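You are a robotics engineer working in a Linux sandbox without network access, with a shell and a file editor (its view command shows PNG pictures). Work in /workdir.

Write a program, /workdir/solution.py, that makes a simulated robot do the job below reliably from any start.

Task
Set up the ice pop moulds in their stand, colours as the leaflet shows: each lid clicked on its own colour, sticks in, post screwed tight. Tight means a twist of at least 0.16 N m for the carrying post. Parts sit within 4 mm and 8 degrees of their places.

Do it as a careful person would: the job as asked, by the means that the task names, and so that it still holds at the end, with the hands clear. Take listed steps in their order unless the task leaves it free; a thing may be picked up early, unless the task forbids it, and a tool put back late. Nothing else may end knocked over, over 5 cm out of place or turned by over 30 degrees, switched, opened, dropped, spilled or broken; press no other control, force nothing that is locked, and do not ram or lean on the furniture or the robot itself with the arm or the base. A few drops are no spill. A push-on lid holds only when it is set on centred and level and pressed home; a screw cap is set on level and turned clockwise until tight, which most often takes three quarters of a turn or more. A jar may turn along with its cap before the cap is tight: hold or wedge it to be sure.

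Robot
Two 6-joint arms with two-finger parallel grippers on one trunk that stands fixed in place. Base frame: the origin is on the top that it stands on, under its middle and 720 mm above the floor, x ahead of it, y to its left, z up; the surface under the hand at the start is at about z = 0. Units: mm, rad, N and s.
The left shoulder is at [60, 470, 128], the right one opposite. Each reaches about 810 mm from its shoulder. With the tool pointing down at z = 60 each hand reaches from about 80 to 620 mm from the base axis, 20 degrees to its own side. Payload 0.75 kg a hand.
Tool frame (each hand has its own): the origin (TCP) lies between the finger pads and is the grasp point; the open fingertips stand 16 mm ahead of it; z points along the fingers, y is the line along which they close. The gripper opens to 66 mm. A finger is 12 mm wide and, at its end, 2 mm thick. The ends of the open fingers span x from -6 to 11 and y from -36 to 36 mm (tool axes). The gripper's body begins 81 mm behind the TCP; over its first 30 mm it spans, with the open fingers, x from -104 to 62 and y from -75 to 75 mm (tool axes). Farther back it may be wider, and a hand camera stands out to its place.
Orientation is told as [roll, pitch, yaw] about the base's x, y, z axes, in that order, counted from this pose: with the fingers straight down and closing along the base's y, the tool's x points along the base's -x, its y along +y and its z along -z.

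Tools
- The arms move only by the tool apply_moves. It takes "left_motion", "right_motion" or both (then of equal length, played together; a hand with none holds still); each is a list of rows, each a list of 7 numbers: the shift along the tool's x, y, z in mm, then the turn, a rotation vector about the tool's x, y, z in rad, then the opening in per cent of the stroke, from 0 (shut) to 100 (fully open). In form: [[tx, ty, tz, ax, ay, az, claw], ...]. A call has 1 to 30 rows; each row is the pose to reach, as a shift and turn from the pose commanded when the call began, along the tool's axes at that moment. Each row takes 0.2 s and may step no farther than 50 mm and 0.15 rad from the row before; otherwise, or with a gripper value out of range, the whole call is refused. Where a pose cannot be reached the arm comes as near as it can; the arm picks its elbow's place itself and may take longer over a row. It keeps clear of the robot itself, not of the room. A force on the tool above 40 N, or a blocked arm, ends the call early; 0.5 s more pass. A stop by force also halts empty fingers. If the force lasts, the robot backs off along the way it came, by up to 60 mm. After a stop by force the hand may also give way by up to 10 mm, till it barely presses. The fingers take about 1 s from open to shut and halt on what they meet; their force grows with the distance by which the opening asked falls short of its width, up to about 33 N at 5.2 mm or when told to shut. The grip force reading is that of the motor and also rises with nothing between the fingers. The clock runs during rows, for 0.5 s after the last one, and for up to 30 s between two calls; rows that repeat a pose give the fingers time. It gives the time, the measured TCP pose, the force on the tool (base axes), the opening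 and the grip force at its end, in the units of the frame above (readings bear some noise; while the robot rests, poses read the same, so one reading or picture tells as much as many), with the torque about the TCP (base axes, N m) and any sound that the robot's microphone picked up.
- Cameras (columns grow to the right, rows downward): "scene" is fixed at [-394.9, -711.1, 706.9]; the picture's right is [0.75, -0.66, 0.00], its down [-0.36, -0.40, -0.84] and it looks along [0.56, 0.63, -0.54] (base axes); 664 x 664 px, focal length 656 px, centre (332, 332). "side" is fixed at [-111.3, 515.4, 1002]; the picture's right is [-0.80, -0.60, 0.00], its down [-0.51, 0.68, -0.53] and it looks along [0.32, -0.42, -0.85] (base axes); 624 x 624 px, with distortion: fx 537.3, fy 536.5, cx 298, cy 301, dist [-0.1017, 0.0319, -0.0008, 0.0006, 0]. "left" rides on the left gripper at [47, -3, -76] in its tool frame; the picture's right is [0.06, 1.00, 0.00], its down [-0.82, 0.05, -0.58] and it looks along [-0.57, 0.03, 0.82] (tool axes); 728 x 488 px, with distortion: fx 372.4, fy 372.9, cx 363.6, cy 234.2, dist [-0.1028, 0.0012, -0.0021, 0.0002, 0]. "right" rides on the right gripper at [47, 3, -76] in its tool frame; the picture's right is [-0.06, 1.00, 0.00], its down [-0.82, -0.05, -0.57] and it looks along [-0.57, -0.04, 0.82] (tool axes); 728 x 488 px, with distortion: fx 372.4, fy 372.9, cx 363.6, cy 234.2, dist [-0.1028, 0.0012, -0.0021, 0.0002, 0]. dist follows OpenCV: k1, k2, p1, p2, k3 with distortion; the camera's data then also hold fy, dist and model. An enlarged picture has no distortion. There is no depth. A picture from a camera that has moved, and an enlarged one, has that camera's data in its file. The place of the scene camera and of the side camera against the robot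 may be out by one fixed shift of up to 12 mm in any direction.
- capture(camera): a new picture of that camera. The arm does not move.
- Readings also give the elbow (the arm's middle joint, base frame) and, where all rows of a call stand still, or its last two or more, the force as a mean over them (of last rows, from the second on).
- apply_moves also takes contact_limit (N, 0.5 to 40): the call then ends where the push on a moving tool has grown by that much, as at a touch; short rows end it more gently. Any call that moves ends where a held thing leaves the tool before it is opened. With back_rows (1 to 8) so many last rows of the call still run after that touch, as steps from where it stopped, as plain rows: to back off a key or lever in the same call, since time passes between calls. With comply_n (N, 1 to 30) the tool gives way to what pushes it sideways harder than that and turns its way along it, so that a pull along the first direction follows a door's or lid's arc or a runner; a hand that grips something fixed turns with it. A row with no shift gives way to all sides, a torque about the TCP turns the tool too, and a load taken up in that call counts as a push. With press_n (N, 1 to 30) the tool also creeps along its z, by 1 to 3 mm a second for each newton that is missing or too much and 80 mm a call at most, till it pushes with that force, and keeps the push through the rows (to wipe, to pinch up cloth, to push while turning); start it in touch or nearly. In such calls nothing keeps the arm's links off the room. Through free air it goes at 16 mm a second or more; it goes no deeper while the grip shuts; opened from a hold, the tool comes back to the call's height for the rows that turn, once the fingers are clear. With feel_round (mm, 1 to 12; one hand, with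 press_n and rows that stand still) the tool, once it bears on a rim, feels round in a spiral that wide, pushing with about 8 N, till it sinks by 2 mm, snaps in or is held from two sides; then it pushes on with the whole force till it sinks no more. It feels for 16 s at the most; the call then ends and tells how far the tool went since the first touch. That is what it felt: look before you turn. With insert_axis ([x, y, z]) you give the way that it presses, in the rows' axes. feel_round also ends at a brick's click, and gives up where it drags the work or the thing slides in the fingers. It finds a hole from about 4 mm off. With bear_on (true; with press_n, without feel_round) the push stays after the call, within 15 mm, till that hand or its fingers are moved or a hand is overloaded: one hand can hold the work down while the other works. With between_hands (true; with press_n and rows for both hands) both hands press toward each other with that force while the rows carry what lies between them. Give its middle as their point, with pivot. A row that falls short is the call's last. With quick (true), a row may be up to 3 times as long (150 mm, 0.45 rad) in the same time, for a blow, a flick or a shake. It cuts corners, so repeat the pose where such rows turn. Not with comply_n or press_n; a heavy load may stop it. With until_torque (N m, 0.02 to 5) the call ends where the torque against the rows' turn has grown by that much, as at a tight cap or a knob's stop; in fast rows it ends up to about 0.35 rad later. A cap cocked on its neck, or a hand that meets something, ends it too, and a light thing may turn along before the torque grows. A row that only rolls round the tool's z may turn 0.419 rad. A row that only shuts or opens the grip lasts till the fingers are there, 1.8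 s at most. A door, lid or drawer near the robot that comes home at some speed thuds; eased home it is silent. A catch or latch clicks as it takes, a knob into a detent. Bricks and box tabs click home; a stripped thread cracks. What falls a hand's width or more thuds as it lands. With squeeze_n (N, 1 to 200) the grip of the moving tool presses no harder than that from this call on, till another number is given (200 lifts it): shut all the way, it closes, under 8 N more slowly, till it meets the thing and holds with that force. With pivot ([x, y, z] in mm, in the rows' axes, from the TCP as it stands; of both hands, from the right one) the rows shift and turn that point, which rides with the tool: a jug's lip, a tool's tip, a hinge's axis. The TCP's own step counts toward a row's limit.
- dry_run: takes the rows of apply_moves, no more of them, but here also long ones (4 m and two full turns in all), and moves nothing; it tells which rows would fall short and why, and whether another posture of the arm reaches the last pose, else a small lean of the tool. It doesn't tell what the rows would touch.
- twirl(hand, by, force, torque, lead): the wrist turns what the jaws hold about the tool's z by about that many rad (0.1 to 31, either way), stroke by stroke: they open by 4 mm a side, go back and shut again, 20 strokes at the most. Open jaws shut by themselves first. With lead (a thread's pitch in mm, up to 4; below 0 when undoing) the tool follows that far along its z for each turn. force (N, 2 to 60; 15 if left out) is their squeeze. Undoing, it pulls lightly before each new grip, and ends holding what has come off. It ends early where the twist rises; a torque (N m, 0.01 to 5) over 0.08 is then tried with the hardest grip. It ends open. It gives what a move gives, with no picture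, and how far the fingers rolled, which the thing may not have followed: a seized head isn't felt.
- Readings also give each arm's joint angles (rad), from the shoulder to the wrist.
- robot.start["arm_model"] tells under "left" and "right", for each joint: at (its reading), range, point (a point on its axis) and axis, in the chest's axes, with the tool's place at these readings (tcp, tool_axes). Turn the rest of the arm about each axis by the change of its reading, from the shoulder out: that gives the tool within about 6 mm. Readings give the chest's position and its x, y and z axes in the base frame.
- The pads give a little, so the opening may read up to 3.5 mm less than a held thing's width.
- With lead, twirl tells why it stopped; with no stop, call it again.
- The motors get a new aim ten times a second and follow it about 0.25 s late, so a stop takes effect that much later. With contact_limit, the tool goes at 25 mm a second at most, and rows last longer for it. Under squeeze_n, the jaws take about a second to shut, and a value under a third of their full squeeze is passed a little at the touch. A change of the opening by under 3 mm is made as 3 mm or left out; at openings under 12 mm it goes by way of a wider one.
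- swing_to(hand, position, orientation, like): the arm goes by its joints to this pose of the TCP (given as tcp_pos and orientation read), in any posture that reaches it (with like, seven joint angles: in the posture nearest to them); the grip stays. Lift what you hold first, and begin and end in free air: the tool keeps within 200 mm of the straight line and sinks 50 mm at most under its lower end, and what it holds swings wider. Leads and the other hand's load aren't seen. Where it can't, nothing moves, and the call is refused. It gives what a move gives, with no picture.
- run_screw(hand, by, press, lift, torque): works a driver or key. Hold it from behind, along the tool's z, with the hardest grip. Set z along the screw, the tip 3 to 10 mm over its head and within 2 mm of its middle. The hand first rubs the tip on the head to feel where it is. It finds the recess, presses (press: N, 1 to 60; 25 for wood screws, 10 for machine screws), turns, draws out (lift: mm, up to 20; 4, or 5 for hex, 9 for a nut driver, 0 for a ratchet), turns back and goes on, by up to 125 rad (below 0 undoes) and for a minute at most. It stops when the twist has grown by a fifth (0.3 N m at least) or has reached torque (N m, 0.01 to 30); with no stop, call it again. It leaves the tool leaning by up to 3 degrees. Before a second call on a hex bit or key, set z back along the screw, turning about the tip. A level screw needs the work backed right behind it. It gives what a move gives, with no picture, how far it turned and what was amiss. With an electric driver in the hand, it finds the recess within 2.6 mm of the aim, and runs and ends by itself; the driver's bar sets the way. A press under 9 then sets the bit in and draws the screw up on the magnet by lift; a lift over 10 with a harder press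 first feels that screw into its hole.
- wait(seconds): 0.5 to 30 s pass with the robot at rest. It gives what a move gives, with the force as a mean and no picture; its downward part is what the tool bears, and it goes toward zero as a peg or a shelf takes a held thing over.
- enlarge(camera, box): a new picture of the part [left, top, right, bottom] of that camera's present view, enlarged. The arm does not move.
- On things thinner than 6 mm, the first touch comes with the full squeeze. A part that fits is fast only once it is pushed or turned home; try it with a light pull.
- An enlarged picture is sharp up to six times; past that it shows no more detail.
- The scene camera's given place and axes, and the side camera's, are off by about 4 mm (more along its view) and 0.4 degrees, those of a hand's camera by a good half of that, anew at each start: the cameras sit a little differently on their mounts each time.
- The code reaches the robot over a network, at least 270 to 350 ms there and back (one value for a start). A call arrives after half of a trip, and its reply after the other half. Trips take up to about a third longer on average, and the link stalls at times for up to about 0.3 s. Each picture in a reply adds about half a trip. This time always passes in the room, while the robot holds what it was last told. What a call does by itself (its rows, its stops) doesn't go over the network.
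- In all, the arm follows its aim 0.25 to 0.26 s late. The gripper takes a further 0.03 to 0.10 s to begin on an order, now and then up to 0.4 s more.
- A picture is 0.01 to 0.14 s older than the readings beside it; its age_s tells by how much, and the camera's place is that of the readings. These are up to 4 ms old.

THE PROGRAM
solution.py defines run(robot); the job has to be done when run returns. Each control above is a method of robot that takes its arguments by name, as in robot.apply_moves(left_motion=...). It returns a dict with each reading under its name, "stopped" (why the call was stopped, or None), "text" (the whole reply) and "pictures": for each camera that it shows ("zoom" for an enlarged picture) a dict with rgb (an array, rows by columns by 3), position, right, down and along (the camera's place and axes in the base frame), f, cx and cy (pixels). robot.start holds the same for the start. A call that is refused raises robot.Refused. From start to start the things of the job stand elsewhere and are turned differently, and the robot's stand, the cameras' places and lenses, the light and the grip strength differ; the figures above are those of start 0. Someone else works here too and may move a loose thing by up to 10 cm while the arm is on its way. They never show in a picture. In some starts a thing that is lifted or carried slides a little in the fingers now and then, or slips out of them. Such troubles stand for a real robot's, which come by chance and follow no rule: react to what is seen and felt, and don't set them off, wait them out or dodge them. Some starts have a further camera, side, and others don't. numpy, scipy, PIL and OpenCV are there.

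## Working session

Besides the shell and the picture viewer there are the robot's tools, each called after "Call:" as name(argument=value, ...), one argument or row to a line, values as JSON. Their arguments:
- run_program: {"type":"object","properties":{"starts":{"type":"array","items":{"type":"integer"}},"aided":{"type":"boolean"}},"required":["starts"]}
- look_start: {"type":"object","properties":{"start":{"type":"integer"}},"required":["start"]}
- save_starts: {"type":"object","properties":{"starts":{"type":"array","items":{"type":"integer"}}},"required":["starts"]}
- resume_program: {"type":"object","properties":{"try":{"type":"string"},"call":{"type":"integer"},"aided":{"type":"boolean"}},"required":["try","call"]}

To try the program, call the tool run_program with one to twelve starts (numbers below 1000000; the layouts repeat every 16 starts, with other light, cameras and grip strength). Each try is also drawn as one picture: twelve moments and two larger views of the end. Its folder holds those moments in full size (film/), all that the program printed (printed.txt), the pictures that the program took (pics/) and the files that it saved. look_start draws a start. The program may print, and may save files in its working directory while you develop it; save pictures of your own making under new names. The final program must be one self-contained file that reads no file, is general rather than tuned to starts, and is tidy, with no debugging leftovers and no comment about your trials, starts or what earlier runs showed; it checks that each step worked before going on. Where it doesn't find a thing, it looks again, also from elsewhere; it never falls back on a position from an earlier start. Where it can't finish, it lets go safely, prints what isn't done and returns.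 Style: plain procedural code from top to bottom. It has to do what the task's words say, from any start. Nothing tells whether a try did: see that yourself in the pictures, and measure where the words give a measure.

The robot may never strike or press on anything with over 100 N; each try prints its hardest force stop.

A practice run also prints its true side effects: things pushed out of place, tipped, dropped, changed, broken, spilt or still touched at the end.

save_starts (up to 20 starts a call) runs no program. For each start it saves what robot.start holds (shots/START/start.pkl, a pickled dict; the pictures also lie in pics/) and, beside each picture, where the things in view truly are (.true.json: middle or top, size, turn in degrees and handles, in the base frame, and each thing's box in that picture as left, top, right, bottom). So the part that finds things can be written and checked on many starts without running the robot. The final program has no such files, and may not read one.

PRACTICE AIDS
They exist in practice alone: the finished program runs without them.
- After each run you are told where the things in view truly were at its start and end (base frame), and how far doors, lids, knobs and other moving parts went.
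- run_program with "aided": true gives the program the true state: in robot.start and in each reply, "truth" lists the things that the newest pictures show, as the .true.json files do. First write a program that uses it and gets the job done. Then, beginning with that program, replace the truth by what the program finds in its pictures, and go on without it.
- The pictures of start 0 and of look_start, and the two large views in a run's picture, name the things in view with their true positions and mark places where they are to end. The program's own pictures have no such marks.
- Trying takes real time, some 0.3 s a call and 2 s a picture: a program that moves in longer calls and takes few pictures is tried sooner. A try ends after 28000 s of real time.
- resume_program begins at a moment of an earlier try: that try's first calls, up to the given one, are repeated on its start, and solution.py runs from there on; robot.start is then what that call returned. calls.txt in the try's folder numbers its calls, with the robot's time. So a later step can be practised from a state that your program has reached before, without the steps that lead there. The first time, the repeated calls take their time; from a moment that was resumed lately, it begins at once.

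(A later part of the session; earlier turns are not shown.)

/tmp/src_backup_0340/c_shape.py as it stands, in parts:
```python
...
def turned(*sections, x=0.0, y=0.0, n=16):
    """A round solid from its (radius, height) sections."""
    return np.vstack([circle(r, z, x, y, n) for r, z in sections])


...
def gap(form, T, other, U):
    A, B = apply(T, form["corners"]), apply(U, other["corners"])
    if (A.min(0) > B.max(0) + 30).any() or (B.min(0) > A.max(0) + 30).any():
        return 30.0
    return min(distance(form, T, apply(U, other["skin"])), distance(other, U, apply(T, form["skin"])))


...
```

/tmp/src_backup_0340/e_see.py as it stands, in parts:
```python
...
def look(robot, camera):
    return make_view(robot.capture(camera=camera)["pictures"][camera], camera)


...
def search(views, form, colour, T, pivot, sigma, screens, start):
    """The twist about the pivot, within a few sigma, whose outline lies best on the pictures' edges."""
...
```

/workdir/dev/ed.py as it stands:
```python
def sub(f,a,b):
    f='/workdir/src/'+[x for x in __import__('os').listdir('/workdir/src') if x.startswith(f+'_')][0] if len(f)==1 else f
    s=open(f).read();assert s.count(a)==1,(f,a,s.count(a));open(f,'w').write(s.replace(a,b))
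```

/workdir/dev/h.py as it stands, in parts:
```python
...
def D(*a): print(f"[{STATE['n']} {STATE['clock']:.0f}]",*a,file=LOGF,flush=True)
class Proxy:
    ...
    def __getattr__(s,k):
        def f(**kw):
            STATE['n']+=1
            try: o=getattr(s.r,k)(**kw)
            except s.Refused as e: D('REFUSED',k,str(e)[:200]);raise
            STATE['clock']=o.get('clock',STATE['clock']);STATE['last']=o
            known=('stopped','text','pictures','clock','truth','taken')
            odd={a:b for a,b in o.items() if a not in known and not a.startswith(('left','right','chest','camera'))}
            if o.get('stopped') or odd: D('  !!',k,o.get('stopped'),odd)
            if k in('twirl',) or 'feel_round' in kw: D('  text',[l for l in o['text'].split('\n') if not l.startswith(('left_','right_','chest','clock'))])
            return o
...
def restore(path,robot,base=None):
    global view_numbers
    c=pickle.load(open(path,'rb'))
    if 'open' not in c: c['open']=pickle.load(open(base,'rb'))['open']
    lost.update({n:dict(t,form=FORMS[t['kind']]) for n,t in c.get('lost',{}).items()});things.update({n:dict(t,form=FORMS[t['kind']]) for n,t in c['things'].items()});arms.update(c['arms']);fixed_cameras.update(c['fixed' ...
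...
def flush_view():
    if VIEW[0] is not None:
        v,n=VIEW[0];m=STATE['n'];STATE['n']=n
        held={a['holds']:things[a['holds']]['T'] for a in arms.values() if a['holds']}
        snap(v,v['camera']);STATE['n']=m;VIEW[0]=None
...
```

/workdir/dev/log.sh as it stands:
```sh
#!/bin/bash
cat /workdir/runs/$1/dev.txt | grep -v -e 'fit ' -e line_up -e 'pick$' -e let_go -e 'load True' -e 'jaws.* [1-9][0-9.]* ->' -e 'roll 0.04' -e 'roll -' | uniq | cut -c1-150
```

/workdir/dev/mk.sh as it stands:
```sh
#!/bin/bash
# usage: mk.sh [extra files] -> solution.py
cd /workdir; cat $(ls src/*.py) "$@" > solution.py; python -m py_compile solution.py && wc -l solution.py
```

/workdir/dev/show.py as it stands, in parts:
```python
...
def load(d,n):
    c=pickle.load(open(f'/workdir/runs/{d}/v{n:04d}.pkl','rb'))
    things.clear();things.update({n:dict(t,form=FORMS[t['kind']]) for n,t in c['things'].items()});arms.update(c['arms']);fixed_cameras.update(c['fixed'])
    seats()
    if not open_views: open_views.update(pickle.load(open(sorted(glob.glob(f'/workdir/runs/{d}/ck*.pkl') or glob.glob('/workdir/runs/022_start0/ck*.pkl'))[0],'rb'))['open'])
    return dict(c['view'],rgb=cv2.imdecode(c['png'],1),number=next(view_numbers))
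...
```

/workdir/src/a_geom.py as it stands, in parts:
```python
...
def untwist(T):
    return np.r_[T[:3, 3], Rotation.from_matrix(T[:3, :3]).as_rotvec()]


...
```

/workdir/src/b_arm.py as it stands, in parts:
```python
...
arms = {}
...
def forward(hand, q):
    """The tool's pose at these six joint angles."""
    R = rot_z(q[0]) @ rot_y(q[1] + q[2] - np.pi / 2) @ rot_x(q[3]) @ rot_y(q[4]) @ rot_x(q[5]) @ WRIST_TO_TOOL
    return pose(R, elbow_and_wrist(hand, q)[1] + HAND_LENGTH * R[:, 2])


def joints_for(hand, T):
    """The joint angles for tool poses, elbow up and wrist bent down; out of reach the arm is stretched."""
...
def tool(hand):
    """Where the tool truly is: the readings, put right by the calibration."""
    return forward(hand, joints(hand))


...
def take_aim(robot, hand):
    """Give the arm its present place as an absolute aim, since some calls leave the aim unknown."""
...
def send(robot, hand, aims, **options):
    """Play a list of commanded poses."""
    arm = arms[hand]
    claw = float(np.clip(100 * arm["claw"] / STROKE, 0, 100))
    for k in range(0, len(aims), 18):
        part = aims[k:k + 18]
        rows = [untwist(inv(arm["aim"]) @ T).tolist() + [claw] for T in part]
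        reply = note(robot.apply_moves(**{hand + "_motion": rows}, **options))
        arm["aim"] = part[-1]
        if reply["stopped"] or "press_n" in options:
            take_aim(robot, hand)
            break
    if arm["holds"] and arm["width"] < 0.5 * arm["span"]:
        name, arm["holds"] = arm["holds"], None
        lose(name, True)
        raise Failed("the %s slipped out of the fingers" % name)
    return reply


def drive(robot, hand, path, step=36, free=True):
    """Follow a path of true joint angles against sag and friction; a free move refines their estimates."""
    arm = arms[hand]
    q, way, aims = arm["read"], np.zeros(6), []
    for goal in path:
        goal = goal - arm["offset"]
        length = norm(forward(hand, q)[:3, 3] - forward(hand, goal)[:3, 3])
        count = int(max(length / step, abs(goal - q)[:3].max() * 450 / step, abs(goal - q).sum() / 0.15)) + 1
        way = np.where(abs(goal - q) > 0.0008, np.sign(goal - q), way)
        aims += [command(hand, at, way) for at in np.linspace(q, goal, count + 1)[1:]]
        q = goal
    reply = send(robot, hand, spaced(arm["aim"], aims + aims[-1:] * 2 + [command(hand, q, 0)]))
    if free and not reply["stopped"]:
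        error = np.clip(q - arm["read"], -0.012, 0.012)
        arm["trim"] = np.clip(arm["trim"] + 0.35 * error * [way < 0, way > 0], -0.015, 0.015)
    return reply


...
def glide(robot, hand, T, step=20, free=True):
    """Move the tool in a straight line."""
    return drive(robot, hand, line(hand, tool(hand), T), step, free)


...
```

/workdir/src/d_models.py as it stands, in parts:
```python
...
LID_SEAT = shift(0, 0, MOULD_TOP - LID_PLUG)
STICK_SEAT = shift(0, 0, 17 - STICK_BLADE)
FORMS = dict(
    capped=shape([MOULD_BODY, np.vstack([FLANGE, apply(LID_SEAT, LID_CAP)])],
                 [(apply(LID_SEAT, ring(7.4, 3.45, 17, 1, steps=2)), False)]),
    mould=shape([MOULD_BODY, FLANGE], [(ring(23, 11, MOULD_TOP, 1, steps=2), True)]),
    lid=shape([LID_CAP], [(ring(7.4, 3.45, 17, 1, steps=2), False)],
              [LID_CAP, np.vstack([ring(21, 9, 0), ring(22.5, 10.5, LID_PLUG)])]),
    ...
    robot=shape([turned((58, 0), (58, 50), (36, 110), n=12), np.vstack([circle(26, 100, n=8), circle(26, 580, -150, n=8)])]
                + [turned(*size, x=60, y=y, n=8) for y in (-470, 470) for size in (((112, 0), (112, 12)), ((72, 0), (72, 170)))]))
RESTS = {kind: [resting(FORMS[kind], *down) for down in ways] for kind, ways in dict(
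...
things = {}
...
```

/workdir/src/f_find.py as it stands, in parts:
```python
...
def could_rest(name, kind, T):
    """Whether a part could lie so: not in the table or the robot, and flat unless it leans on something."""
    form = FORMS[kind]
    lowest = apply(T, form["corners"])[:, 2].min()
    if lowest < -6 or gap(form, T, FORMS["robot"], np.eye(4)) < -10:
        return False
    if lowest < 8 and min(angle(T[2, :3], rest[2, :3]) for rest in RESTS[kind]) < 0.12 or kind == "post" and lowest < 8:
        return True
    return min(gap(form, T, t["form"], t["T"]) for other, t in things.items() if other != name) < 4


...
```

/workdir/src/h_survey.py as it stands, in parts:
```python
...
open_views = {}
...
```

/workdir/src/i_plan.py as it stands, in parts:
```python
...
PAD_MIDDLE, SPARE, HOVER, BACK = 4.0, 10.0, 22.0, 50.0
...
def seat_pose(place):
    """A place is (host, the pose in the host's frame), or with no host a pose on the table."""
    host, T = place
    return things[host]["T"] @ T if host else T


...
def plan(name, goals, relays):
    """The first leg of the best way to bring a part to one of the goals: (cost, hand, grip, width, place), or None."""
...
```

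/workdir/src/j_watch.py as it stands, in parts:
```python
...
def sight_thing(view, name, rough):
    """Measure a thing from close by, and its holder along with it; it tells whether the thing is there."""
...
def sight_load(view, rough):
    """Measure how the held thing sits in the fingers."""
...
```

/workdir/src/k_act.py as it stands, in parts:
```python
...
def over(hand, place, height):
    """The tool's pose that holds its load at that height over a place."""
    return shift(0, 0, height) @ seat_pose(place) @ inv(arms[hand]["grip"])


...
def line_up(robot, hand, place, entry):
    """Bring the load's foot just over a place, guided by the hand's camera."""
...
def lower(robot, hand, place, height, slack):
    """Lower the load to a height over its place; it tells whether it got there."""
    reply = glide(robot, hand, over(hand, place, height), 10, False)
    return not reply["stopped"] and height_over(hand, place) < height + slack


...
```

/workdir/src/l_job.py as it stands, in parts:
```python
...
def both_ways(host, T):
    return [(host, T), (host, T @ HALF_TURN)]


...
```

```bash
cd /workdir; cat > /tmp/e.py <<'EOF'
exec(open('/workdir/dev/ed.py').read())
sub('d','(((112, 0), (112, 12)), ((72, 0), (72, 170)))','(((120, 0), (120, 93)), ((72, 0), (72, 170)))')
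sub('d','[turned(*size, x=60, y=y, n=8) for y','[turned(*size, x=60, y=y) for y')
sub('f','gap(form, T, FORMS["robot"], np.eye(4)) < -10','gap(form, T, FORMS["robot"], np.eye(4)) < -18')
sub('b','''        if reply["stopped"] or "press_n" in options:''','''        if reply["stopped"] or "press_n" in options or "short" in reply["text"]:''')
sub('b','''    if free and not reply["stopped"]:
''','''    if norm(forward(hand, q)[:3, 3] - forward(hand, arm["read"])[:3, 3]) > 8:
        take_aim(robot, hand)
    elif free and not reply["stopped"]:
''')
H='/workdir/dev/h.py'
sub(H,"not a.startswith(('left','right','chest','camera'))","not a.startswith(('left_','right_','chest','camera','left joints','right joints'))")
open(H,'a').write('''
real_print=print
def print(*a,**k):
    if k: return real_print(*a,**k)
    D('PRINT',*a)
    if str(a[0]).startswith(('not done','done')) or 'Traceback' in str(a[0]): real_print(*a)
''')
EOF
python /tmp/e.py; cat > /tmp/a.py <<'EOF'
import sys;sys.argv=['x']
exec(open('/workdir/dev/show.py').read())
def gd(G): return f"{'xy'[int(abs(G[1,1])>.5)]}{np.degrees(np.arctan2(G[2,0],-G[2,2])):.0f}"
for d,n in (('025_start18',461),('025_start19',401),('025_start19',414)):
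    c=pickle.load(open(f'/workdir/runs/{d}/ck{n:04d}.pkl','rb'));open_views.update(c['open']);things.clear();things.update({n:dict(t,form=FORMS[t['kind']]) for n,t in c['things'].items()});arms.update(c['arms'])
    t=time.time();o=plan('orange lid',both_ways('orange mould',LID_SEAT),[]);print(o[0],o[1],gd(o[2]),o[4][0],time.time()-t,joints_for(o[1],things['orange lid']['T']@o[2]))
EOF
python /tmp/a.py; dev/log.sh 025_start17 | grep -v CHECKP | grep -B9 -A22 "did not click" | head -60
```

```text
2.925484924629063 right x10 None 2.2156577110290527 [ 0.75 -0.25  2.61  0.08  0.96  0.32]
[351 879]   settle [0.2 0.2 0.4] F [ 1.6  2.1 -0.6]
[351 879]   before (318.8,116.0,132.7|-91.4 t155.5)
[353 884]   press 30 (319.3,122.1,126.1|-91.2 t149.8) F [6.4, 11.4, 35.1]
[358 894]   settle [-0.2  0.1 -0.8] F [-4.  -8.4 -4.4]
[358 894]   before (316.8,119.7,132.4|-92.0 t155.4)
[359 898]   !! apply_moves stopped in row 14 (right hand): the force on the tool passed its limit at 40 N (the readings are from after the stop); the 
[360 899]   !! swing_to None {'stops so far': '1, the hardest at 40 N'}
[360 899]   press 30 (316.1,129.7,124.9|-91.7 t149.0) F [-1.4, -3.6, -0.6]
[361 901]   !! apply_moves None {'stops so far': '1, the hardest at 40 N'}
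[362 901] FAILED in put the red lid did not click
[362 901] plan red lid (318.4,124.2,91.3|86.3 t0.4) 0.9 left y0 red mould (318.4,124.2,91.3|-93.7 t0.4)
[363 908]   !! apply_moves None {'stops so far': '1, the hardest at 40 N'}
[364 912]   !! apply_moves None {'stops so far': '1, the hardest at 40 N'}
[365 916]   !! apply_moves None {'stops so far': '1, the hardest at 40 N'}
[366 918]   !! apply_moves None {'stops so far': '1, the hardest at 40 N'}
[368 921]   !! apply_moves None {'stops so far': '1, the hardest at 40 N'}
[369 924]   !! apply_moves None {'stops so far': '1, the hardest at 40 N'}
[371 926]   !! apply_moves None {'stops so far': '1, the hardest at 40 N'}
[371 926]   settle [-0.3  0.2 -1. ] F [ 2.3 -2.  -0.4]
[372 928]   !! apply_moves None {'stops so far': '1, the hardest at 40 N'}
[372 928]   jaws left 0 -> 30.7 33.3
[373 930]   !! apply_moves None {'stops so far': '1, the hardest at 40 N'}
[374 935]   !! apply_moves None {'stops so far': '1, the hardest at 40 N'}
[375 938]   !! apply_moves None {'stops so far': '1, the hardest at 40 N'}
[377 941]   !! apply_moves None {'stops so far': '1, the hardest at 40 N'}
[378 943]   !! apply_moves None {'stops so far': '1, the hardest at 40 N'}
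[379 945]   !! apply_moves None {'stops so far': '1, the hardest at 40 N'}
[380 946]   !! apply_moves None {'stops so far': '1, the hardest at 40 N'}
[380 946]   settle [-0.  -0.2  0.3] F [ 3.3 -4.6  0.7]
[382 949]   !! apply_moves None {'stops so far': '1, the hardest at 40 N'}
[383 951]   !! apply_moves None {'stops so far': '1, the hardest at 40 N'}
[383 951]   settle [-0.5  0.2 -0.3] F [ 0.8 -0.6 -1.1]Traceback (most recent call last):
  File "/tmp/a.py", line 6, in <module>
    t=time.time();o=plan('orange lid',both_ways('orange mould',LID_SEAT),[]);print(o[0],o[1],gd(o[2]),o[4][0],time.time()-t,joints_for(o[1],things['orange lid']['T']@o[2]))
                                                                                   ~^^^
TypeError: 'NoneType' object is not subscriptable
```

```bash
cd /workdir; cat > /tmp/e.py <<'EOF'
exec(open('/workdir/dev/ed.py').read())
sub('d','''[turned(*size, x=60, y=y) for y in (-470, 470) for size in (((120, 0), (120, 93)), ((72, 0), (72, 170)))]))''','''[turned((110, 0), (110, 90), x=66, y=y) for y in (-470, 470)]
                + [turned((72, 0), (72, 170), x=60, y=y, n=8) for y in (-470, 470)]))''')
sub('f','np.eye(4)) < -18','np.eye(4)) < -14')
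H='/workdir/dev/h.py'
sub(H,"'truth','taken')","'truth','taken','stops so far')")
sub('/workdir/dev/log.sh',"-e 'fit '","-e 'fit ' -e 'stops so far' -e CHECKP")
EOF
python /tmp/e.py; python /tmp/a.py; dev/log.sh 025_start17 | grep -B32 "did not click" | head -26;  dev/log.sh 025_start17 | grep -A16 "did not click" | tail -12
```

```text
2.856885988261854 right x5 None 2.115593194961548 [ 0.79 -0.33  2.66  0.05  0.89  0.38]
4.179014747872643 right x24 None 1.501812219619751 [-0.19 -0.12  2.55  0.13  1.12  0.21]
1.4134099636832 right x10 orange mould 0.5206968784332275 [-0.29 -0.17  2.53  0.04  0.96  0.14]
[264 698]   lower 0 -> 1.2 True F [-0.6  0.3 -2.2]
[267 701] plan red mould (491.8,278.1,-0.5|93.4 t0.1) 0.0 left y0 stand (314.1,107.6,7.6|90.3 t0.0)
[274 717]   settle [ 1.1 -1.2 -0.3] F [ 9.2 -4.1  1.6]
[275 719]   jaws left 0 -> 30.7 33.7
[281 731]   settle [ 0.1 -0.3  0.2] F [ 2.8 -1.4  0.1]
[283 734]   settle [ 0.2  0.  -0.3] F [ 2.3 -3.8 -0.6]
[284 736]   lower 37.0 -> 37.9 True F [ 2.4 -1.8 -0.3]
[285 739]   lower 0 -> 2.6 True F [-0.2 -0.7 -1.3]
[288 742] plan green mould (220.0,488.1,0.1|9.1 t0.3) 0.0 left y-5 stand (237.1,105.7,8.1|-89.7 t0.0)
[296 763]   settle [ 0.3 -0.   0.8] F [ 2.2 -1.8 -0.7]
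[297 764]   jaws left 0 -> 30.7 32.7
[303 780]   settle [ 0.4 -0.  -0.5] F [-0.7 -0.7 -3.7]
[305 783]   settle [ 0.4 -0.2  0.4] F [ 0.9 -1.7  0.2]
[306 785]   lower 37.0 -> 37.8 True F [-2.7  4.1 -3.2]
[307 788]   lower 0 -> 0.7 True F [-2.8  4.6 -5.2]
[310 791] plan red lid (378.6,-259.7,0.7|106.9 t0.3) 1.6 right y-24 red mould (316.2,108.9,89.6|90.1 t1.4)
[319 814]   settle [-0.3 -0.3 -1.4] F [10.6  3.6 -0.7]
[320 816]   jaws right 0 -> 30.7 33.0
[328 836]   settle [ 0.2 -0.2  0. ] F [-5.4 -9.2 -3.9]
[332 842]   settle [-0.8 -1.3 -3.2] F [ -8.5 -17.2  -7.7]
[333 844]   lower 1 -> 3.6 True F [-3.3 -6.6 -3.5]
[333 844]   before (316.0,109.2,117.3|-89.3 t155.9)
[335 849]   press 22 (317.5,115.0,114.9|-89.1 t151.7) F [7.1, 12.2, 28.1]
[343 863]   settle [ 0.3 -0.7 -0.1] F [ 1.3  3.9 -1. ]
[343 863]   before (317.9,113.2,132.1|-89.2 t154.2)
[345 868]   press 24 (318.8,118.8,125.4|-89.4 t148.8) F [5.9, 10.4, 29.0]
[383 951]   settle [-0.5  0.2 -0.3] F [ 0.8 -0.6 -1.1]
[384 953]   lower 1 -> 5.7 False F [-0.2  1.3  1.9]
[385 955] FAILED in put the red lid did not go in
[385 955] plan red lid (315.9,116.2,115.8|-87.0 t1.5) 0.6 left y1 red mould (316.1,115.9,87.7|93.0 t1.4)
[391 970]   settle [ 0.1 -0.4  0.2] F [ 2.6 -4.1 -0.1]
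[395 976]   settle [-0.2 -0.2  0.2] F [-2.8  4.7 -3.5]
[396 977]   lower 1 -> 1.4 True F [ 3.6 -5.2  2.1]
[396 977]   before (317.3,108.9,119.6|89.3 t178.8)
[398 982]   press 22 (316.9,104.3,111.2|89.2 t175.3) F [3.3, -7.8, 27.9]
[401 986] plan yellow lid (345.4,-458.8,1.1|39.1 t0.3) 0.5 right y0 yellow mould (317.0,-60.7,88.6|-89.8 t1.1)
[410 1013]   settle [ 0.7  0.2 -0.2] F [4.  0.3 0.2]
[411 1014]   jaws right 0 -> 30.7 33.2
```

```bash
cd /workdir; for s in 17 18 19 20; do grep -e 'plan .* lid (' -e ' press ' -e snap -e 'lower 1 ' runs/025_start$s/dev.txt | awk '/plan/{if($0~/mould \(/){l=$3" "$(NF-5)" "$(NF-4)" "}else l=""} /lower/{if(l!="" && $7=="True")printf "\n%s low %s:",l,$6} /snap/{printf " SNAP"} /press /{printf " p%s",$4}' ; done; echo; dev/log.sh 025_start20 | awk '/plan stick/{f=1} f' | head -75 | cut -c1-130
```

```text
plan right y-24  low 3.6: p22 p24 p30 p30
plan left y1  low 1.4: SNAP p22
plan right y0  low 2.4: SNAP p22
plan left y0  low 1.2: SNAP p22
plan left x-5  low 0.2: SNAP p22
plan right y0  low 0.7: SNAP p22
plan left x-5  low 1.6: SNAP p22
plan left y0  low 2.3: SNAP p22
plan right y0  low 2.7: SNAP p22
plan left y0  low 1.0: SNAP p22
plan right x24  low -0.5: p22 SNAP p24
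plan right y0  low 2.4: SNAP p22
plan right y-16  low 2.0: SNAP p22
plan right y0  low 1.7: SNAP p22
plan right y-16  low -0.7: p22 SNAP p24
plan right x-5  low 1.2: SNAP p22
plan right y0  low 1.7: SNAP p22
plan left x-5  low 1.2: SNAP p22
plan left y0  low 2.5: SNAP p22
[531 1262] plan stick 1 (181.1,-272.4,7.0|-84.2 t0.0) 1.7 right x10 blue lid (231.5,17.7,41.9|90.2 t0.7)
[542 1290]   settle [-0.1  0.9  0.2] F [1.9 4.8 1. ]
[543 1292]   jaws right 0 -> 18.8 32.4
[551 1314]   settle [-0.5 -1.3  1.7] F [-2.2 -9.8 -7.1]
[554 1318]   settle [ 0.1  0.1 -0.7] F [ 4.7 14.3  5.4]
[555 1320]   lower 57.0 -> 53.9 True F [ 1.9  7.4 -0.1]
[556 1324]   lower 0 -> 0.8 True F [ 3.3 11.1  2.1]
[559 1328] plan stick 1 (231.0,21.4,40.1|89.8 t0.9) 0.0 left x0 red lid (312.3,106.1,39.7|89.6 t0.5)
[569 1358] FAILED in pick the stick 1 is not between the fingers
[569 1358] plan stick 1 (230.1,21.6,39.4|90.5 t1.8) 0.0 left x0 red lid (313.1,106.0,39.4|89.6 t0.5)
[578 1381]   settle [-0.6 -0.1  0.2] F [-5.4 12.5 -6.8]
[579 1382]   jaws left 0 -> 18.9 33.3
[585 1396]   settle [ 0.   0.3 -0.7] F [ 1.8 -3.2  0.8]
[589 1402]   settle [ 0.1 -0.9 -0.8] F [  8.2 -13.6   6.1]
[590 1404]   lower 57.0 -> 57.3 True F [ 4.4 -7.7  4. ]
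[591 1407]   lower 0 -> -1.1 True F [  7.1 -11.    3.6]
[594 1410] plan stick 2 (223.7,-270.9,7.4|-84.2 t0.0) 1.6 right x10 blue lid (230.0,21.9,40.5|89.9 t0.5)
[601 1430]   settle [-0.6  0.6  0.2] F [ 3.   4.7 -0.5]
[602 1432]   jaws right 0 -> 18.8 33.6
[609 1453]   settle [-0.2 -0.1 -0.7] F [ 4.1 19.8  7.3]
[611 1456]   settle [ 0.4 -0.2  0.4] F [3.  9.4 1.6]
[612 1458]   lower 57.0 -> 56.8 True F [-0.5 -2.6 -3.4]
[613 1461]   lower 0 -> 0.3 True F [ 2.6 11.9  4.3]
[616 1464] plan stick 2 (230.8,21.6,40.1|90.3 t0.7) 0.0 left x0 green lid (233.3,105.9,39.6|88.8 t0.9)
[626 1494] FAILED in pick the stick 2 is not between the fingers
[626 1494] plan stick 2 (230.2,21.2,39.9|90.6 t1.4) 0.0 left x-5 green lid (233.7,105.5,39.5|-91.2 t0.9)
[633 1510]   settle [-0.7 -0.5 -0.4] F [-2.8  7.  -4.5]
[634 1512]   jaws left 0 -> 18.8 32.9
[641 1530]   settle [ 1.5  0.2 -0.9] F [ 5.8 -8.8  3.2]
[645 1536]   settle [ 0.  -0.1 -0.5] F [ 1.6 -3.2  0.2]
[646 1538]   lower 57.0 -> 57.6 True F [-2.1  4.7 -5. ]
[647 1541]   lower 0 -> 1.2 True F [ 1.4 -1.3 -0.3]
[650 1544] plan stick 3 (184.3,-320.2,8.9|-84.2 t0.0) 1.7 right x-10 blue lid (233.7,20.2,40.0|-89.8 t1.0)
[659 1570]   settle [1.  2.8 1.6] F [1.7 5.3 2.1]
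[660 1572]   jaws right 0 -> 19.0 32.1
[667 1590]   settle [ 0.2 -0.4 -1.4] F [ 5.4 20.1  8.3]
[671 1595]   settle [ 0.8  0.  -2.6] F [ 6.3 21.4  8.4]
[672 1597]   lower 57.0 -> 58.0 True F [ -4.1 -13.1  -8.4]
[673 1601]   lower 0 -> 0.7 True F [ 2.   5.7 -0.3]
[676 1604] plan stick 3 (233.5,19.7,39.1|-89.4 t2.4) 0.1 left x-5 orange lid (310.1,20.5,38.6|90.2 t0.4)
[687 1636] FAILED in pick the stick 3 is not between the fingers
[687 1636] plan stick 3 (229.1,20.8,39.3|-90.0 t2.0) 0.1 left x-10 orange lid (312.7,21.0,39.2|-89.8 t0.4)
[693 1650]   settle [-0.2 -0.2  1.1] F [-0.6  1.1 -0.9]
[694 1652]   jaws left 0 -> 18.8 32.8
[701 1671]   settle [-0.6  1.7  1.3] F [-4.5  8.2 -6.9]
[705 1676]   settle [ 0.3  0.  -0.6] F [ -6.   14.5 -10.4]
[706 1678]   lower 57.0 -> 63.9 False F [-5.  11.9 -5.2]
[707 1681] FAILED in put the stick 3 did not go in
[707 1681] plan stick 3 (308.0,21.7,127.3|-89.8 t0.2) 0.8 left x-10 orange lid (309.0,21.2,40.0|-89.6 t0.2)
[712 1689]   settle [ 0.4 -0.4 -0.7] F [-0.2  0.4 -0.4]
[716 1695]   settle [ 0.7 -0.9  1. ] F [  7.9 -16.8   9.1]
[717 1697]   lower 57.0 -> 63.6 False F [  9.1 -18.   15.6]
[718 1700] FAILED in put the stick 3 did not go in
[718 1700] plan stick 3 (309.8,21.5,123.5|-89.7 t0.7) 1.5 left x-10 orange lid (309.4,20.9,40.0|-89.6 t0.2)
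[723 1707]   settle [-1.5  1.8 -1.4] F [ 3.8 -7.1  1.8]
[727 1713]   settle [0.1 1.2 1.2] F [ -7.2  15.1 -11.2]
[728 1715]   lower 57.0 -> 63.9 False F [  9.5 -20.2  16.3]
[729 1718] FAILED in put the stick 3 did not go in
[729 1718] plan stick 3 (308.8,20.9,128.6|-89.7 t0.1) 2.2 left x-10 orange lid (309.2,21.1,40.1|-89.8 t0.1)
[733 1724]   settle [0.2 0.5 0.3] F [ -5.9  13.1 -10.1]
[737 1730]   settle [-0.   0.8  0.6] F [ 5.1 -9.8  4.3]
[738 1731]   lower 57.0 -> 63.9 False F [ 1.6 -2.8  4. ]
[739 1734] FAILED in put the stick 3 did not go in
[739 1734] plan stick 3 (309.8,21.4,130.0|-89.5 t0.3) 1.7 left x-10 blue lid (230.1,21.4,40.0|-89.5 t0.9)
[744 1745]   settle [-0.7  0.2  0.1] F [-3.3 13.7 -8.7]
[748 1750]   settle [0.8 0.1 1.9] F [-1.6  3.7 -5.1]
[749 1752]   lower 57.0 -> 57.8 True F [ 1.6 -5.   1.7]
[750 1756]   lower 0 -> 0.5 True F [-1.6  6.1 -2.6]
[753 1759] plan stick 3 (231.5,21.1,39.3|-89.3 t1.9) 0.1 left x5 orange lid (309.3,21.1,38.8|-89.7 t0.2)
[760 1776] FAILED in pick the stick 3 is not between the fingers
[760 1776] plan stick 3 (229.0,20.8,40.2|-88.7 t1.7) 0.3 left x5 orange lid (312.1,21.3,39.7|90.3 t0.2)
[766 1790]   settle [-0.   0.6 -0.4] F [-2.4  4.9 -4.4]
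[767 1793]   jaws left 0 -> 18.8 33.4
[775 1819]   settle [-0.2 -0.1  0.3] F [ -8.6  17.9 -11.4]
[779 1825]   settle [0.4 0.1 1. ] F [-8.8 14.8 -9.7]
```

```bash
cd /workdir; ls runs/025_start20/s0{56,69,70,71}* | xargs -n1 basename | tr '\n' ' '; awk '/^\[(56[0-9]|69[5-9]|70[0-6]) /' runs/025_start20/dev.txt | cut -c1-140;  python dev/show.py 025_start20:560-569,695-705 -c 3 -s 0.7
```

```text
s0566.jpg s0568.jpg s0690.jpg s0693.jpg s0698.jpg s0702.jpg s0709.jpg s0713.jpg [560 1333]   !! apply_moves None {'stops so far': '1, the hardest at 40 N'}
[561 1338]   !! apply_moves None {'stops so far': '1, the hardest at 40 N'}
[562 1340]   !! apply_moves None {'stops so far': '1, the hardest at 40 N'}
[563 1345]   !! apply_moves None {'stops so far': '1, the hardest at 40 N'}
[564 1350]   !! apply_moves None {'stops so far': '1, the hardest at 40 N'}
[565 1351]   !! apply_moves None {'stops so far': '1, the hardest at 40 N'}
[566 1351]     fit capped q1.00 n55 seen0.21 [ 0.8 -0.1 -1.6] [ 0.2 -0.1 -0. ]
[566 1351]     fit stick q1.00 n47 seen0.44 [ 0.1 -0.   0. ] [-0.   1.9  0.5]
[567 1355]   !! apply_moves None {'stops so far': '1, the hardest at 40 N'}
[568 1355]     fit capped q0.00 n0 seen0.00 [0. 0. 0.] [0. 0. 0.]
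[569 1358]   !! apply_moves None {'stops so far': '1, the hardest at 40 N'}
[569 1358] FAILED in pick the stick 1 is not between the fingers
[569 1358] CHECKPOINT  real 1038s
[569 1358] plan stick 1 (230.1,21.6,39.4|90.5 t1.8) 0.0 left x0 red lid (313.1,106.0,39.4|89.6 t0.5)
[569 1358] pick
[695 1657]   !! apply_moves None {'stops so far': '1, the hardest at 40 N'}
[695 1657] line_up
[696 1662]   !! apply_moves None {'stops so far': '1, the hardest at 40 N'}
[697 1665]   !! apply_moves None {'stops so far': '1, the hardest at 40 N'}
[698 1665]     fit stick q0.86 n114 seen0.68 [-0.8 -0.   0.5] [-0.2  0.5 -0. ]
[698 1665]   load True [21.5  0.2 99.8] axis [-11.1  -0.1 -56.2]
[698 1665]     fit capped q1.00 n63 seen0.26 [-0.5 -1.  -0.5] [-0.2 -0.   0.1]
[699 1668]   !! apply_moves None {'stops so far': '1, the hardest at 40 N'}
[700 1669]   !! apply_moves None {'stops so far': '1, the hardest at 40 N'}
[701 1671]   !! apply_moves None {'stops so far': '1, the hardest at 40 N'}
[701 1671]   settle [-0.6  1.7  1.3] F [-4.5  8.2 -6.9]
[702 1671]     fit stick q0.92 n101 seen0.57 [ 0.5 -0.  -0.1] [-0.1 -1.  -0.1]
[702 1671]   load True [ 20.3   0.2 100. ] axis [-10.1  -0.2 -56.4]
[702 1671]     fit capped q1.00 n53 seen0.21 [-0.3  0.  -0.5] [0.1 0.1 0.4]
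[703 1673]   !! apply_moves None {'stops so far': '1, the hardest at 40 N'}
[704 1675]   !! apply_moves None {'stops so far': '1, the hardest at 40 N'}
[705 1676]   !! apply_moves None {'stops so far': '1, the hardest at 40 N'}
[705 1676]   settle [ 0.3  0.  -0.6] F [ -6.   14.5 -10.4]
[706 1678]   !! apply_moves None {'stops so far': '1, the hardest at 40 N'}
[706 1678]   lower 57.0 -> 63.9 False F [-5.  11.9 -5.2]
```

View /workdir/v/a.png

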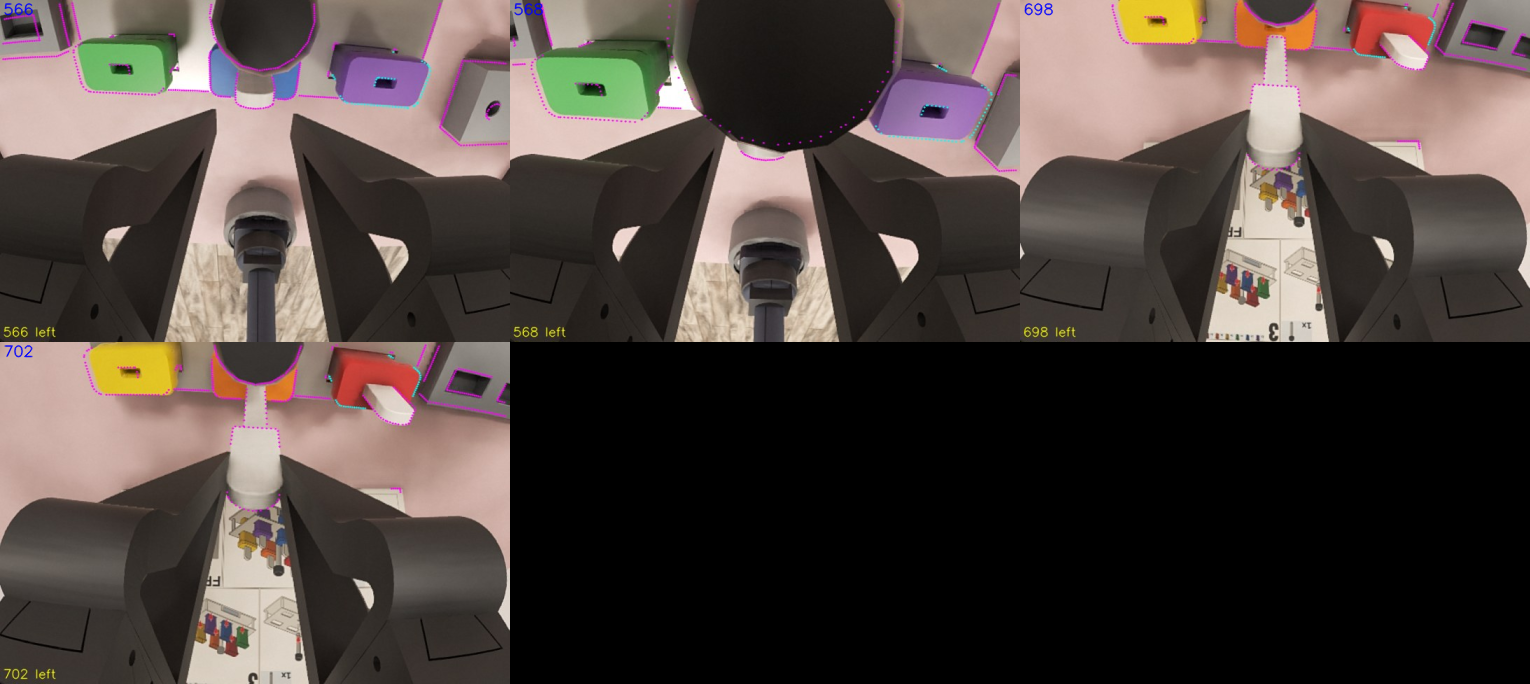

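```bash
cd /workdir; cat > dev/sticks.py <<'EOF'
import re,sys
for d in sys.argv[1:]:
    L=open(f'/workdir/runs/{d}/dev.txt').read().split('\n');cur=None
    for l in L:
        m=re.search(r'plan (stick \d) .*\) [\d.]+ (\w+) (\S+) (\w+ lid|None)',l)
        if ' plan ' in l: cur=m and f'{m.group(2)[0]} {m.group(3):5s} {m.group(4)[:3]}';seen=[];st=[]
        if not cur: continue
        if 'line_up' in l: seen=[];st=[]
        m=re.search(r'fit (capped|stick) q(\S+) n(\d+) seen(\S+)',l)
        if m: seen.append(m.group(1)[0]+m.group(2)[1:]+'/'+m.group(4)[1:])
        m=re.search(r'settle (\[.*?\])',l)
        if m: st.append(m.group(1))
        m=re.search(r'\[(\d+) .*lower 57.0 -> (\S+) (\w+)',l)
        if m: print(d[-2:],m.group(1),cur,m.group(2),m.group(3)[0],st[-1],*seen)
EOF
python dev/sticks.py 025_start17 025_start19 025_start20
```

```text
17 605 r x10   blu 62.8 F [-0.4 -0.4 -0.2] s.96/.57 c.90/.39 s.91/.59 c.79/.36
17 616 r x9    blu 57.1 T [ 0.   0.3 -1.4] s.93/.62 c.89/.42 s.92/.56 c.81/.35
17 652 l x0    red 63.5 F [-0.1  0.5 -0.6] s.70/.68 c.90/.52 s.83/.74 c.90/.50
17 668 l x0    red 63.3 F [-0.3  0.1 -0.1] s.81/.74 c.91/.49 s.88/.61 c.93/.50
17 679 l x0    red 62.8 F [ 0.1  0.4 -0. ] s.74/.64 c.92/.51 s.70/.66 c.92/.50
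17 692 l x-1   red 55.7 T [ 0.2  0.5 -0.1] s.73/.62 c.91/.51 s.74/.74 c.91/.48
17 716 r x10   blu 62.7 F [0.1 0.7 0.2] s.95/.56 c.93/.35 s.95/.58 c.90/.38
17 725 r x10   blu 63.7 F [ 0.5 -0.3  3. ] s.71/.63 c.87/.42 s.86/.61 c.88/.42
17 736 r x10   blu 56.1 T [1.4 0.1 2. ] s.68/.65 s.85/.58 c.82/.44 s.89/.57 c.90/.34
17 768 l x-5   gre 62.4 F [ 0.1  0.1 -0.1] s.74/.71 c.86/.50 s.74/.72 c.64/.48
17 779 l x-6   gre 56.2 T [ 0.3 -0.3 -0.2] s.70/.72 s.70/.72 c.99/.38 s.75/.72 c.79/.48
17 803 r x10   blu 56.1 T [-0.1 -0.4 -0.1] s.89/.58 c.91/.40 s.91/.57 c.83/.39
17 830 l x-5   ora 56.8 T [0.  0.2 0.6] s.84/.65 c.83/.35 s.82/.65 c.00/.26
17 854 r x10   blu 55.2 T [ 0.1  0.1 -0.5] s.92/.56 c.92/.37 s.93/.57 c.88/.38
17 874 r x0    yel 57.7 T [0.3 0.1 0. ] s.72/.67 c.91/.51 s.84/.68 c.88/.50
17 895 r x0    pur 62.3 F [0.5 0.3 0.6] s.81/.63 c.87/.52 s.79/.62 c.71/.48
17 906 r x-1   pur 57.8 T [ 1.   1.  -0.6] s.87/.62 c.95/.51 s.87/.62 c.86/.43
19 940 r x45   red 74.9 F [-2.4  3.1 16.9] s.92/.59 c.93/.24 s.97/.59 c.97/.16
20 555 r x10   blu 53.9 T [ 0.1  0.1 -0.7] s.90/.58 c.90/.36 s.76/.64 c.87/.41
20 590 l x0    red 57.3 T [ 0.1 -0.9 -0.8] s.71/.66 c.92/.49 s.75/.64 c.91/.48
20 612 r x10   blu 56.8 T [ 0.4 -0.2  0.4] s.84/.65 c.90/.39 s.92/.65 c.94/.39
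20 646 l x-5   gre 57.6 T [ 0.  -0.1 -0.5] s.76/.65 c.87/.52 s.86/.65 c.78/.44
20 672 r x-10  blu 58.0 T [ 0.8  0.  -2.6] s.75/.75 c.00/.31 s.80/.76 c.96/.35
20 706 l x-10  ora 63.9 F [ 0.3  0.  -0.6] s.86/.68 c.00/.26 s.92/.57 c.00/.21
20 717 l x-10  ora 63.6 F [ 0.7 -0.9  1. ] s.83/.69 c.00/.26 s.90/.58 c.00/.22
20 728 l x-10  ora 63.9 F [0.1 1.2 1.2] s.89/.68 c.00/.26 s.90/.56 c.00/.21
20 738 l x-10  ora 63.9 F [-0.   0.8  0.6] s.85/.69 c.00/.25 s.88/.58 c.00/.22
20 749 l x-10  blu 57.8 T [0.8 0.1 1.9] s.74/.70 c.00/.35 s.72/.70 c.85/.44
20 780 l x5    ora 63.8 F [0.4 0.1 1. ] s.80/.60 c.91/.51 s.74/.62 c.87/.44
20 791 l x4    ora 53.1 T [-0.9  0.6  1.1] s.83/.63 c.87/.50 s.80/.71 c.98/.38
20 818 r x10   blu 58.4 T [0.7 0.7 1.4] s.92/.62 c.90/.40 s.84/.61 c.78/.41
20 845 r x0    yel 62.8 F [ 0.5 -1.  -2.2] s.74/.66 c.91/.50 s.71/.70 c.76/.45
20 856 r x-1   yel 58.9 T [-0.1  0.7  1.7] s.79/.69 c.97/.52 s.82/.70 c.97/.47
20 878 r x0    pur 62.7 F [ 0.3 -0.5  0.5] s.83/.68 c.98/.50 s.83/.68 c.99/.43
20 890 r x-0   pur 61.9 F [-0.3  1.3  1.8] s.79/.63 c.81/.52 s.81/.63 c.67/.48
20 902 r x-1   pur 63.1 F [0.7 0.  0. ] s.80/.68 c.99/.51 s.81/.68 c.96/.43
20 913 r x-1   pur 58.7 T [ 0.2 -0.5  0.2] s.78/.66 c.70/.51 s.79/.63 c.68/.50
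```

```bash
cd /workdir; python dev/show.py 025_start17:646-652,662-668,686-692 025_start20:872-878,884-890,907-913 -c 3 -s 2.2 -k 270,0,470,250; python dev/show.py 025_start17:646-652,662-668,686-692 -c 3 -s 4 -k 310,10,430,130 -r 1 && mv v/a.png v/b.png;  python dev/show.py 025_start17:646-652,662-668,686-692 -c 3 -s 2.4 -k 270,0,470,250
```

```text
(no output)
```

View /workdir/v/a.png

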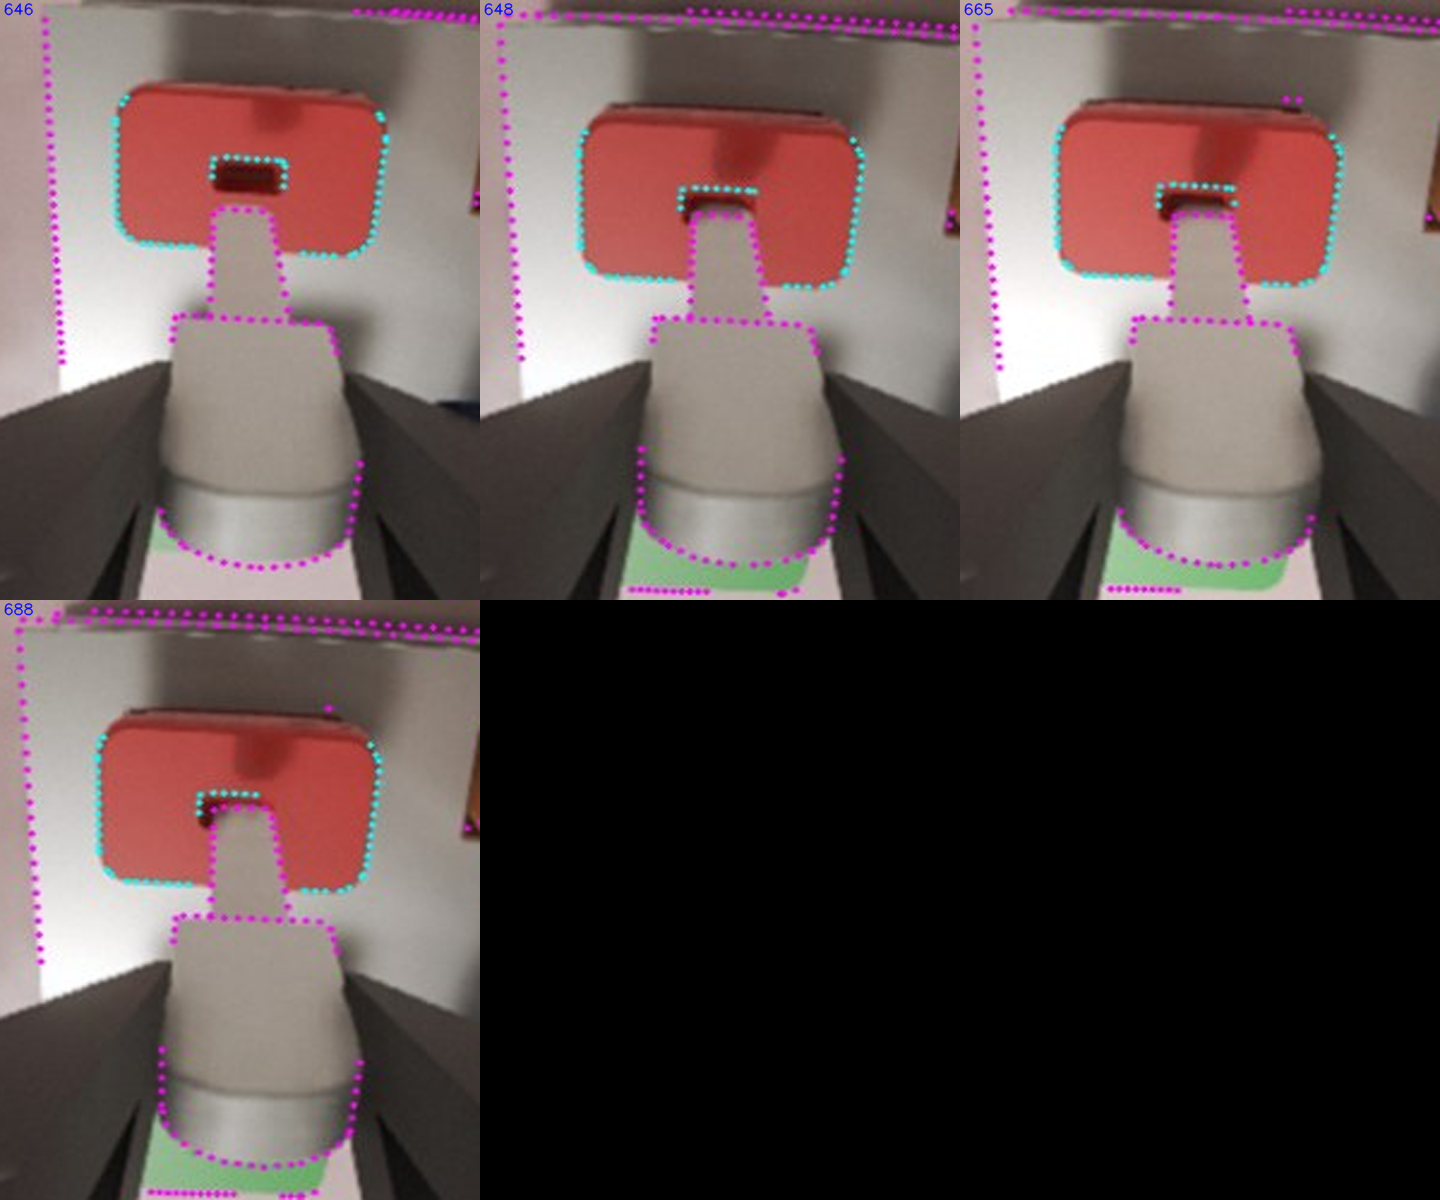

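View /workdir/v/b.png

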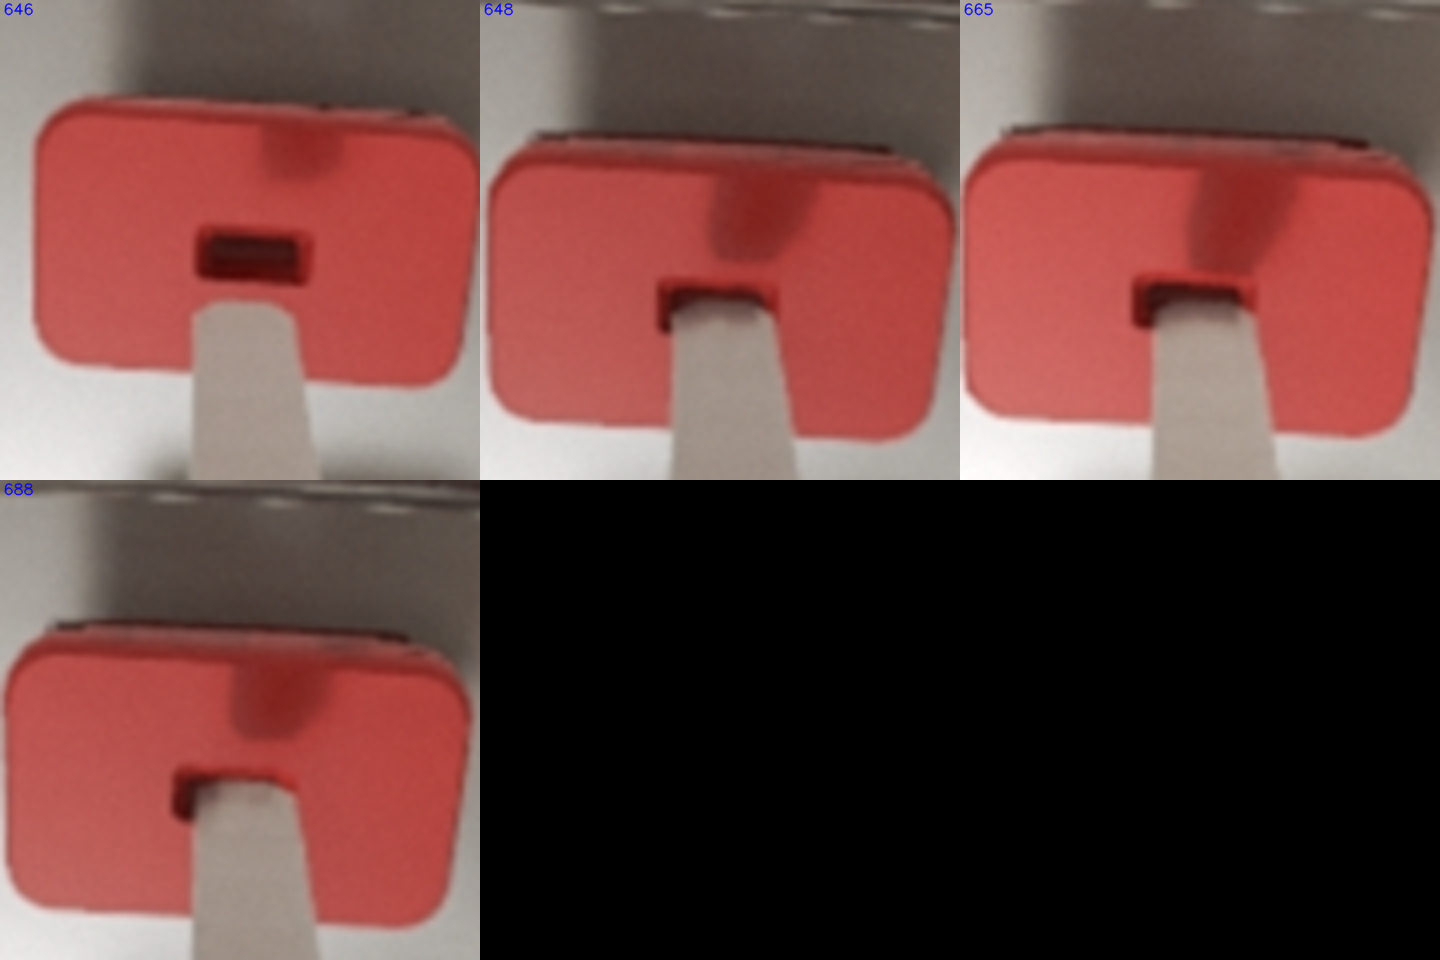

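```bash
cd /workdir; ls runs/025_start17/ck06* | xargs -n1 basename | tr '\n' ' '; cat > dev/exp11.py <<'EOF'

def tip(hand,place):
    L=inv(seat_pose(place))@tool(hand)@arms[hand]['grip'];return L[:3,3].round(1),np.degrees(untwist(L)[3:]).round(1)
def run(robot):
    robot=Proxy(robot)
    restore('/workdir/runs/025_start17/ck0653.pkl',robot)
    hand='left';place=min(both_ways('red lid',STICK_SEAT),key=lambda p:norm(untwist(inv(seat_pose(p))@things['stick 1']['T'])[3:]))
    for k in range(10):
        try:
            line_up(robot,hand,place,65)
            D('HOVER',*tip(hand,place))
            ok=lower(robot,hand,place,57,4.5)
            D('LOW',ok,*tip(hand,place))
            v=look(robot,hand);sight_load(v,False);sight_thing(v,place[0],False)
            D('SEEN',*tip(hand,place))
            if not ok:
                lower(robot,hand,place,50,4.5)
                D('MORE',*tip(hand,place),arms[hand]['force'])
                look(robot,hand)
            glide(robot,hand,over(hand,place,65+HOVER),12,False)
        except Failed as e: D(e)
    flush_view()
EOF
dev/mk.sh dev/h.py dev/exp11.py
```

```text
ck0606.pkl ck0620.pkl ck0630.pkl ck0642.pkl ck0653.pkl ck0657.pkl ck0669.pkl ck0680.pkl ck0696.pkl 2221 solution.py
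```

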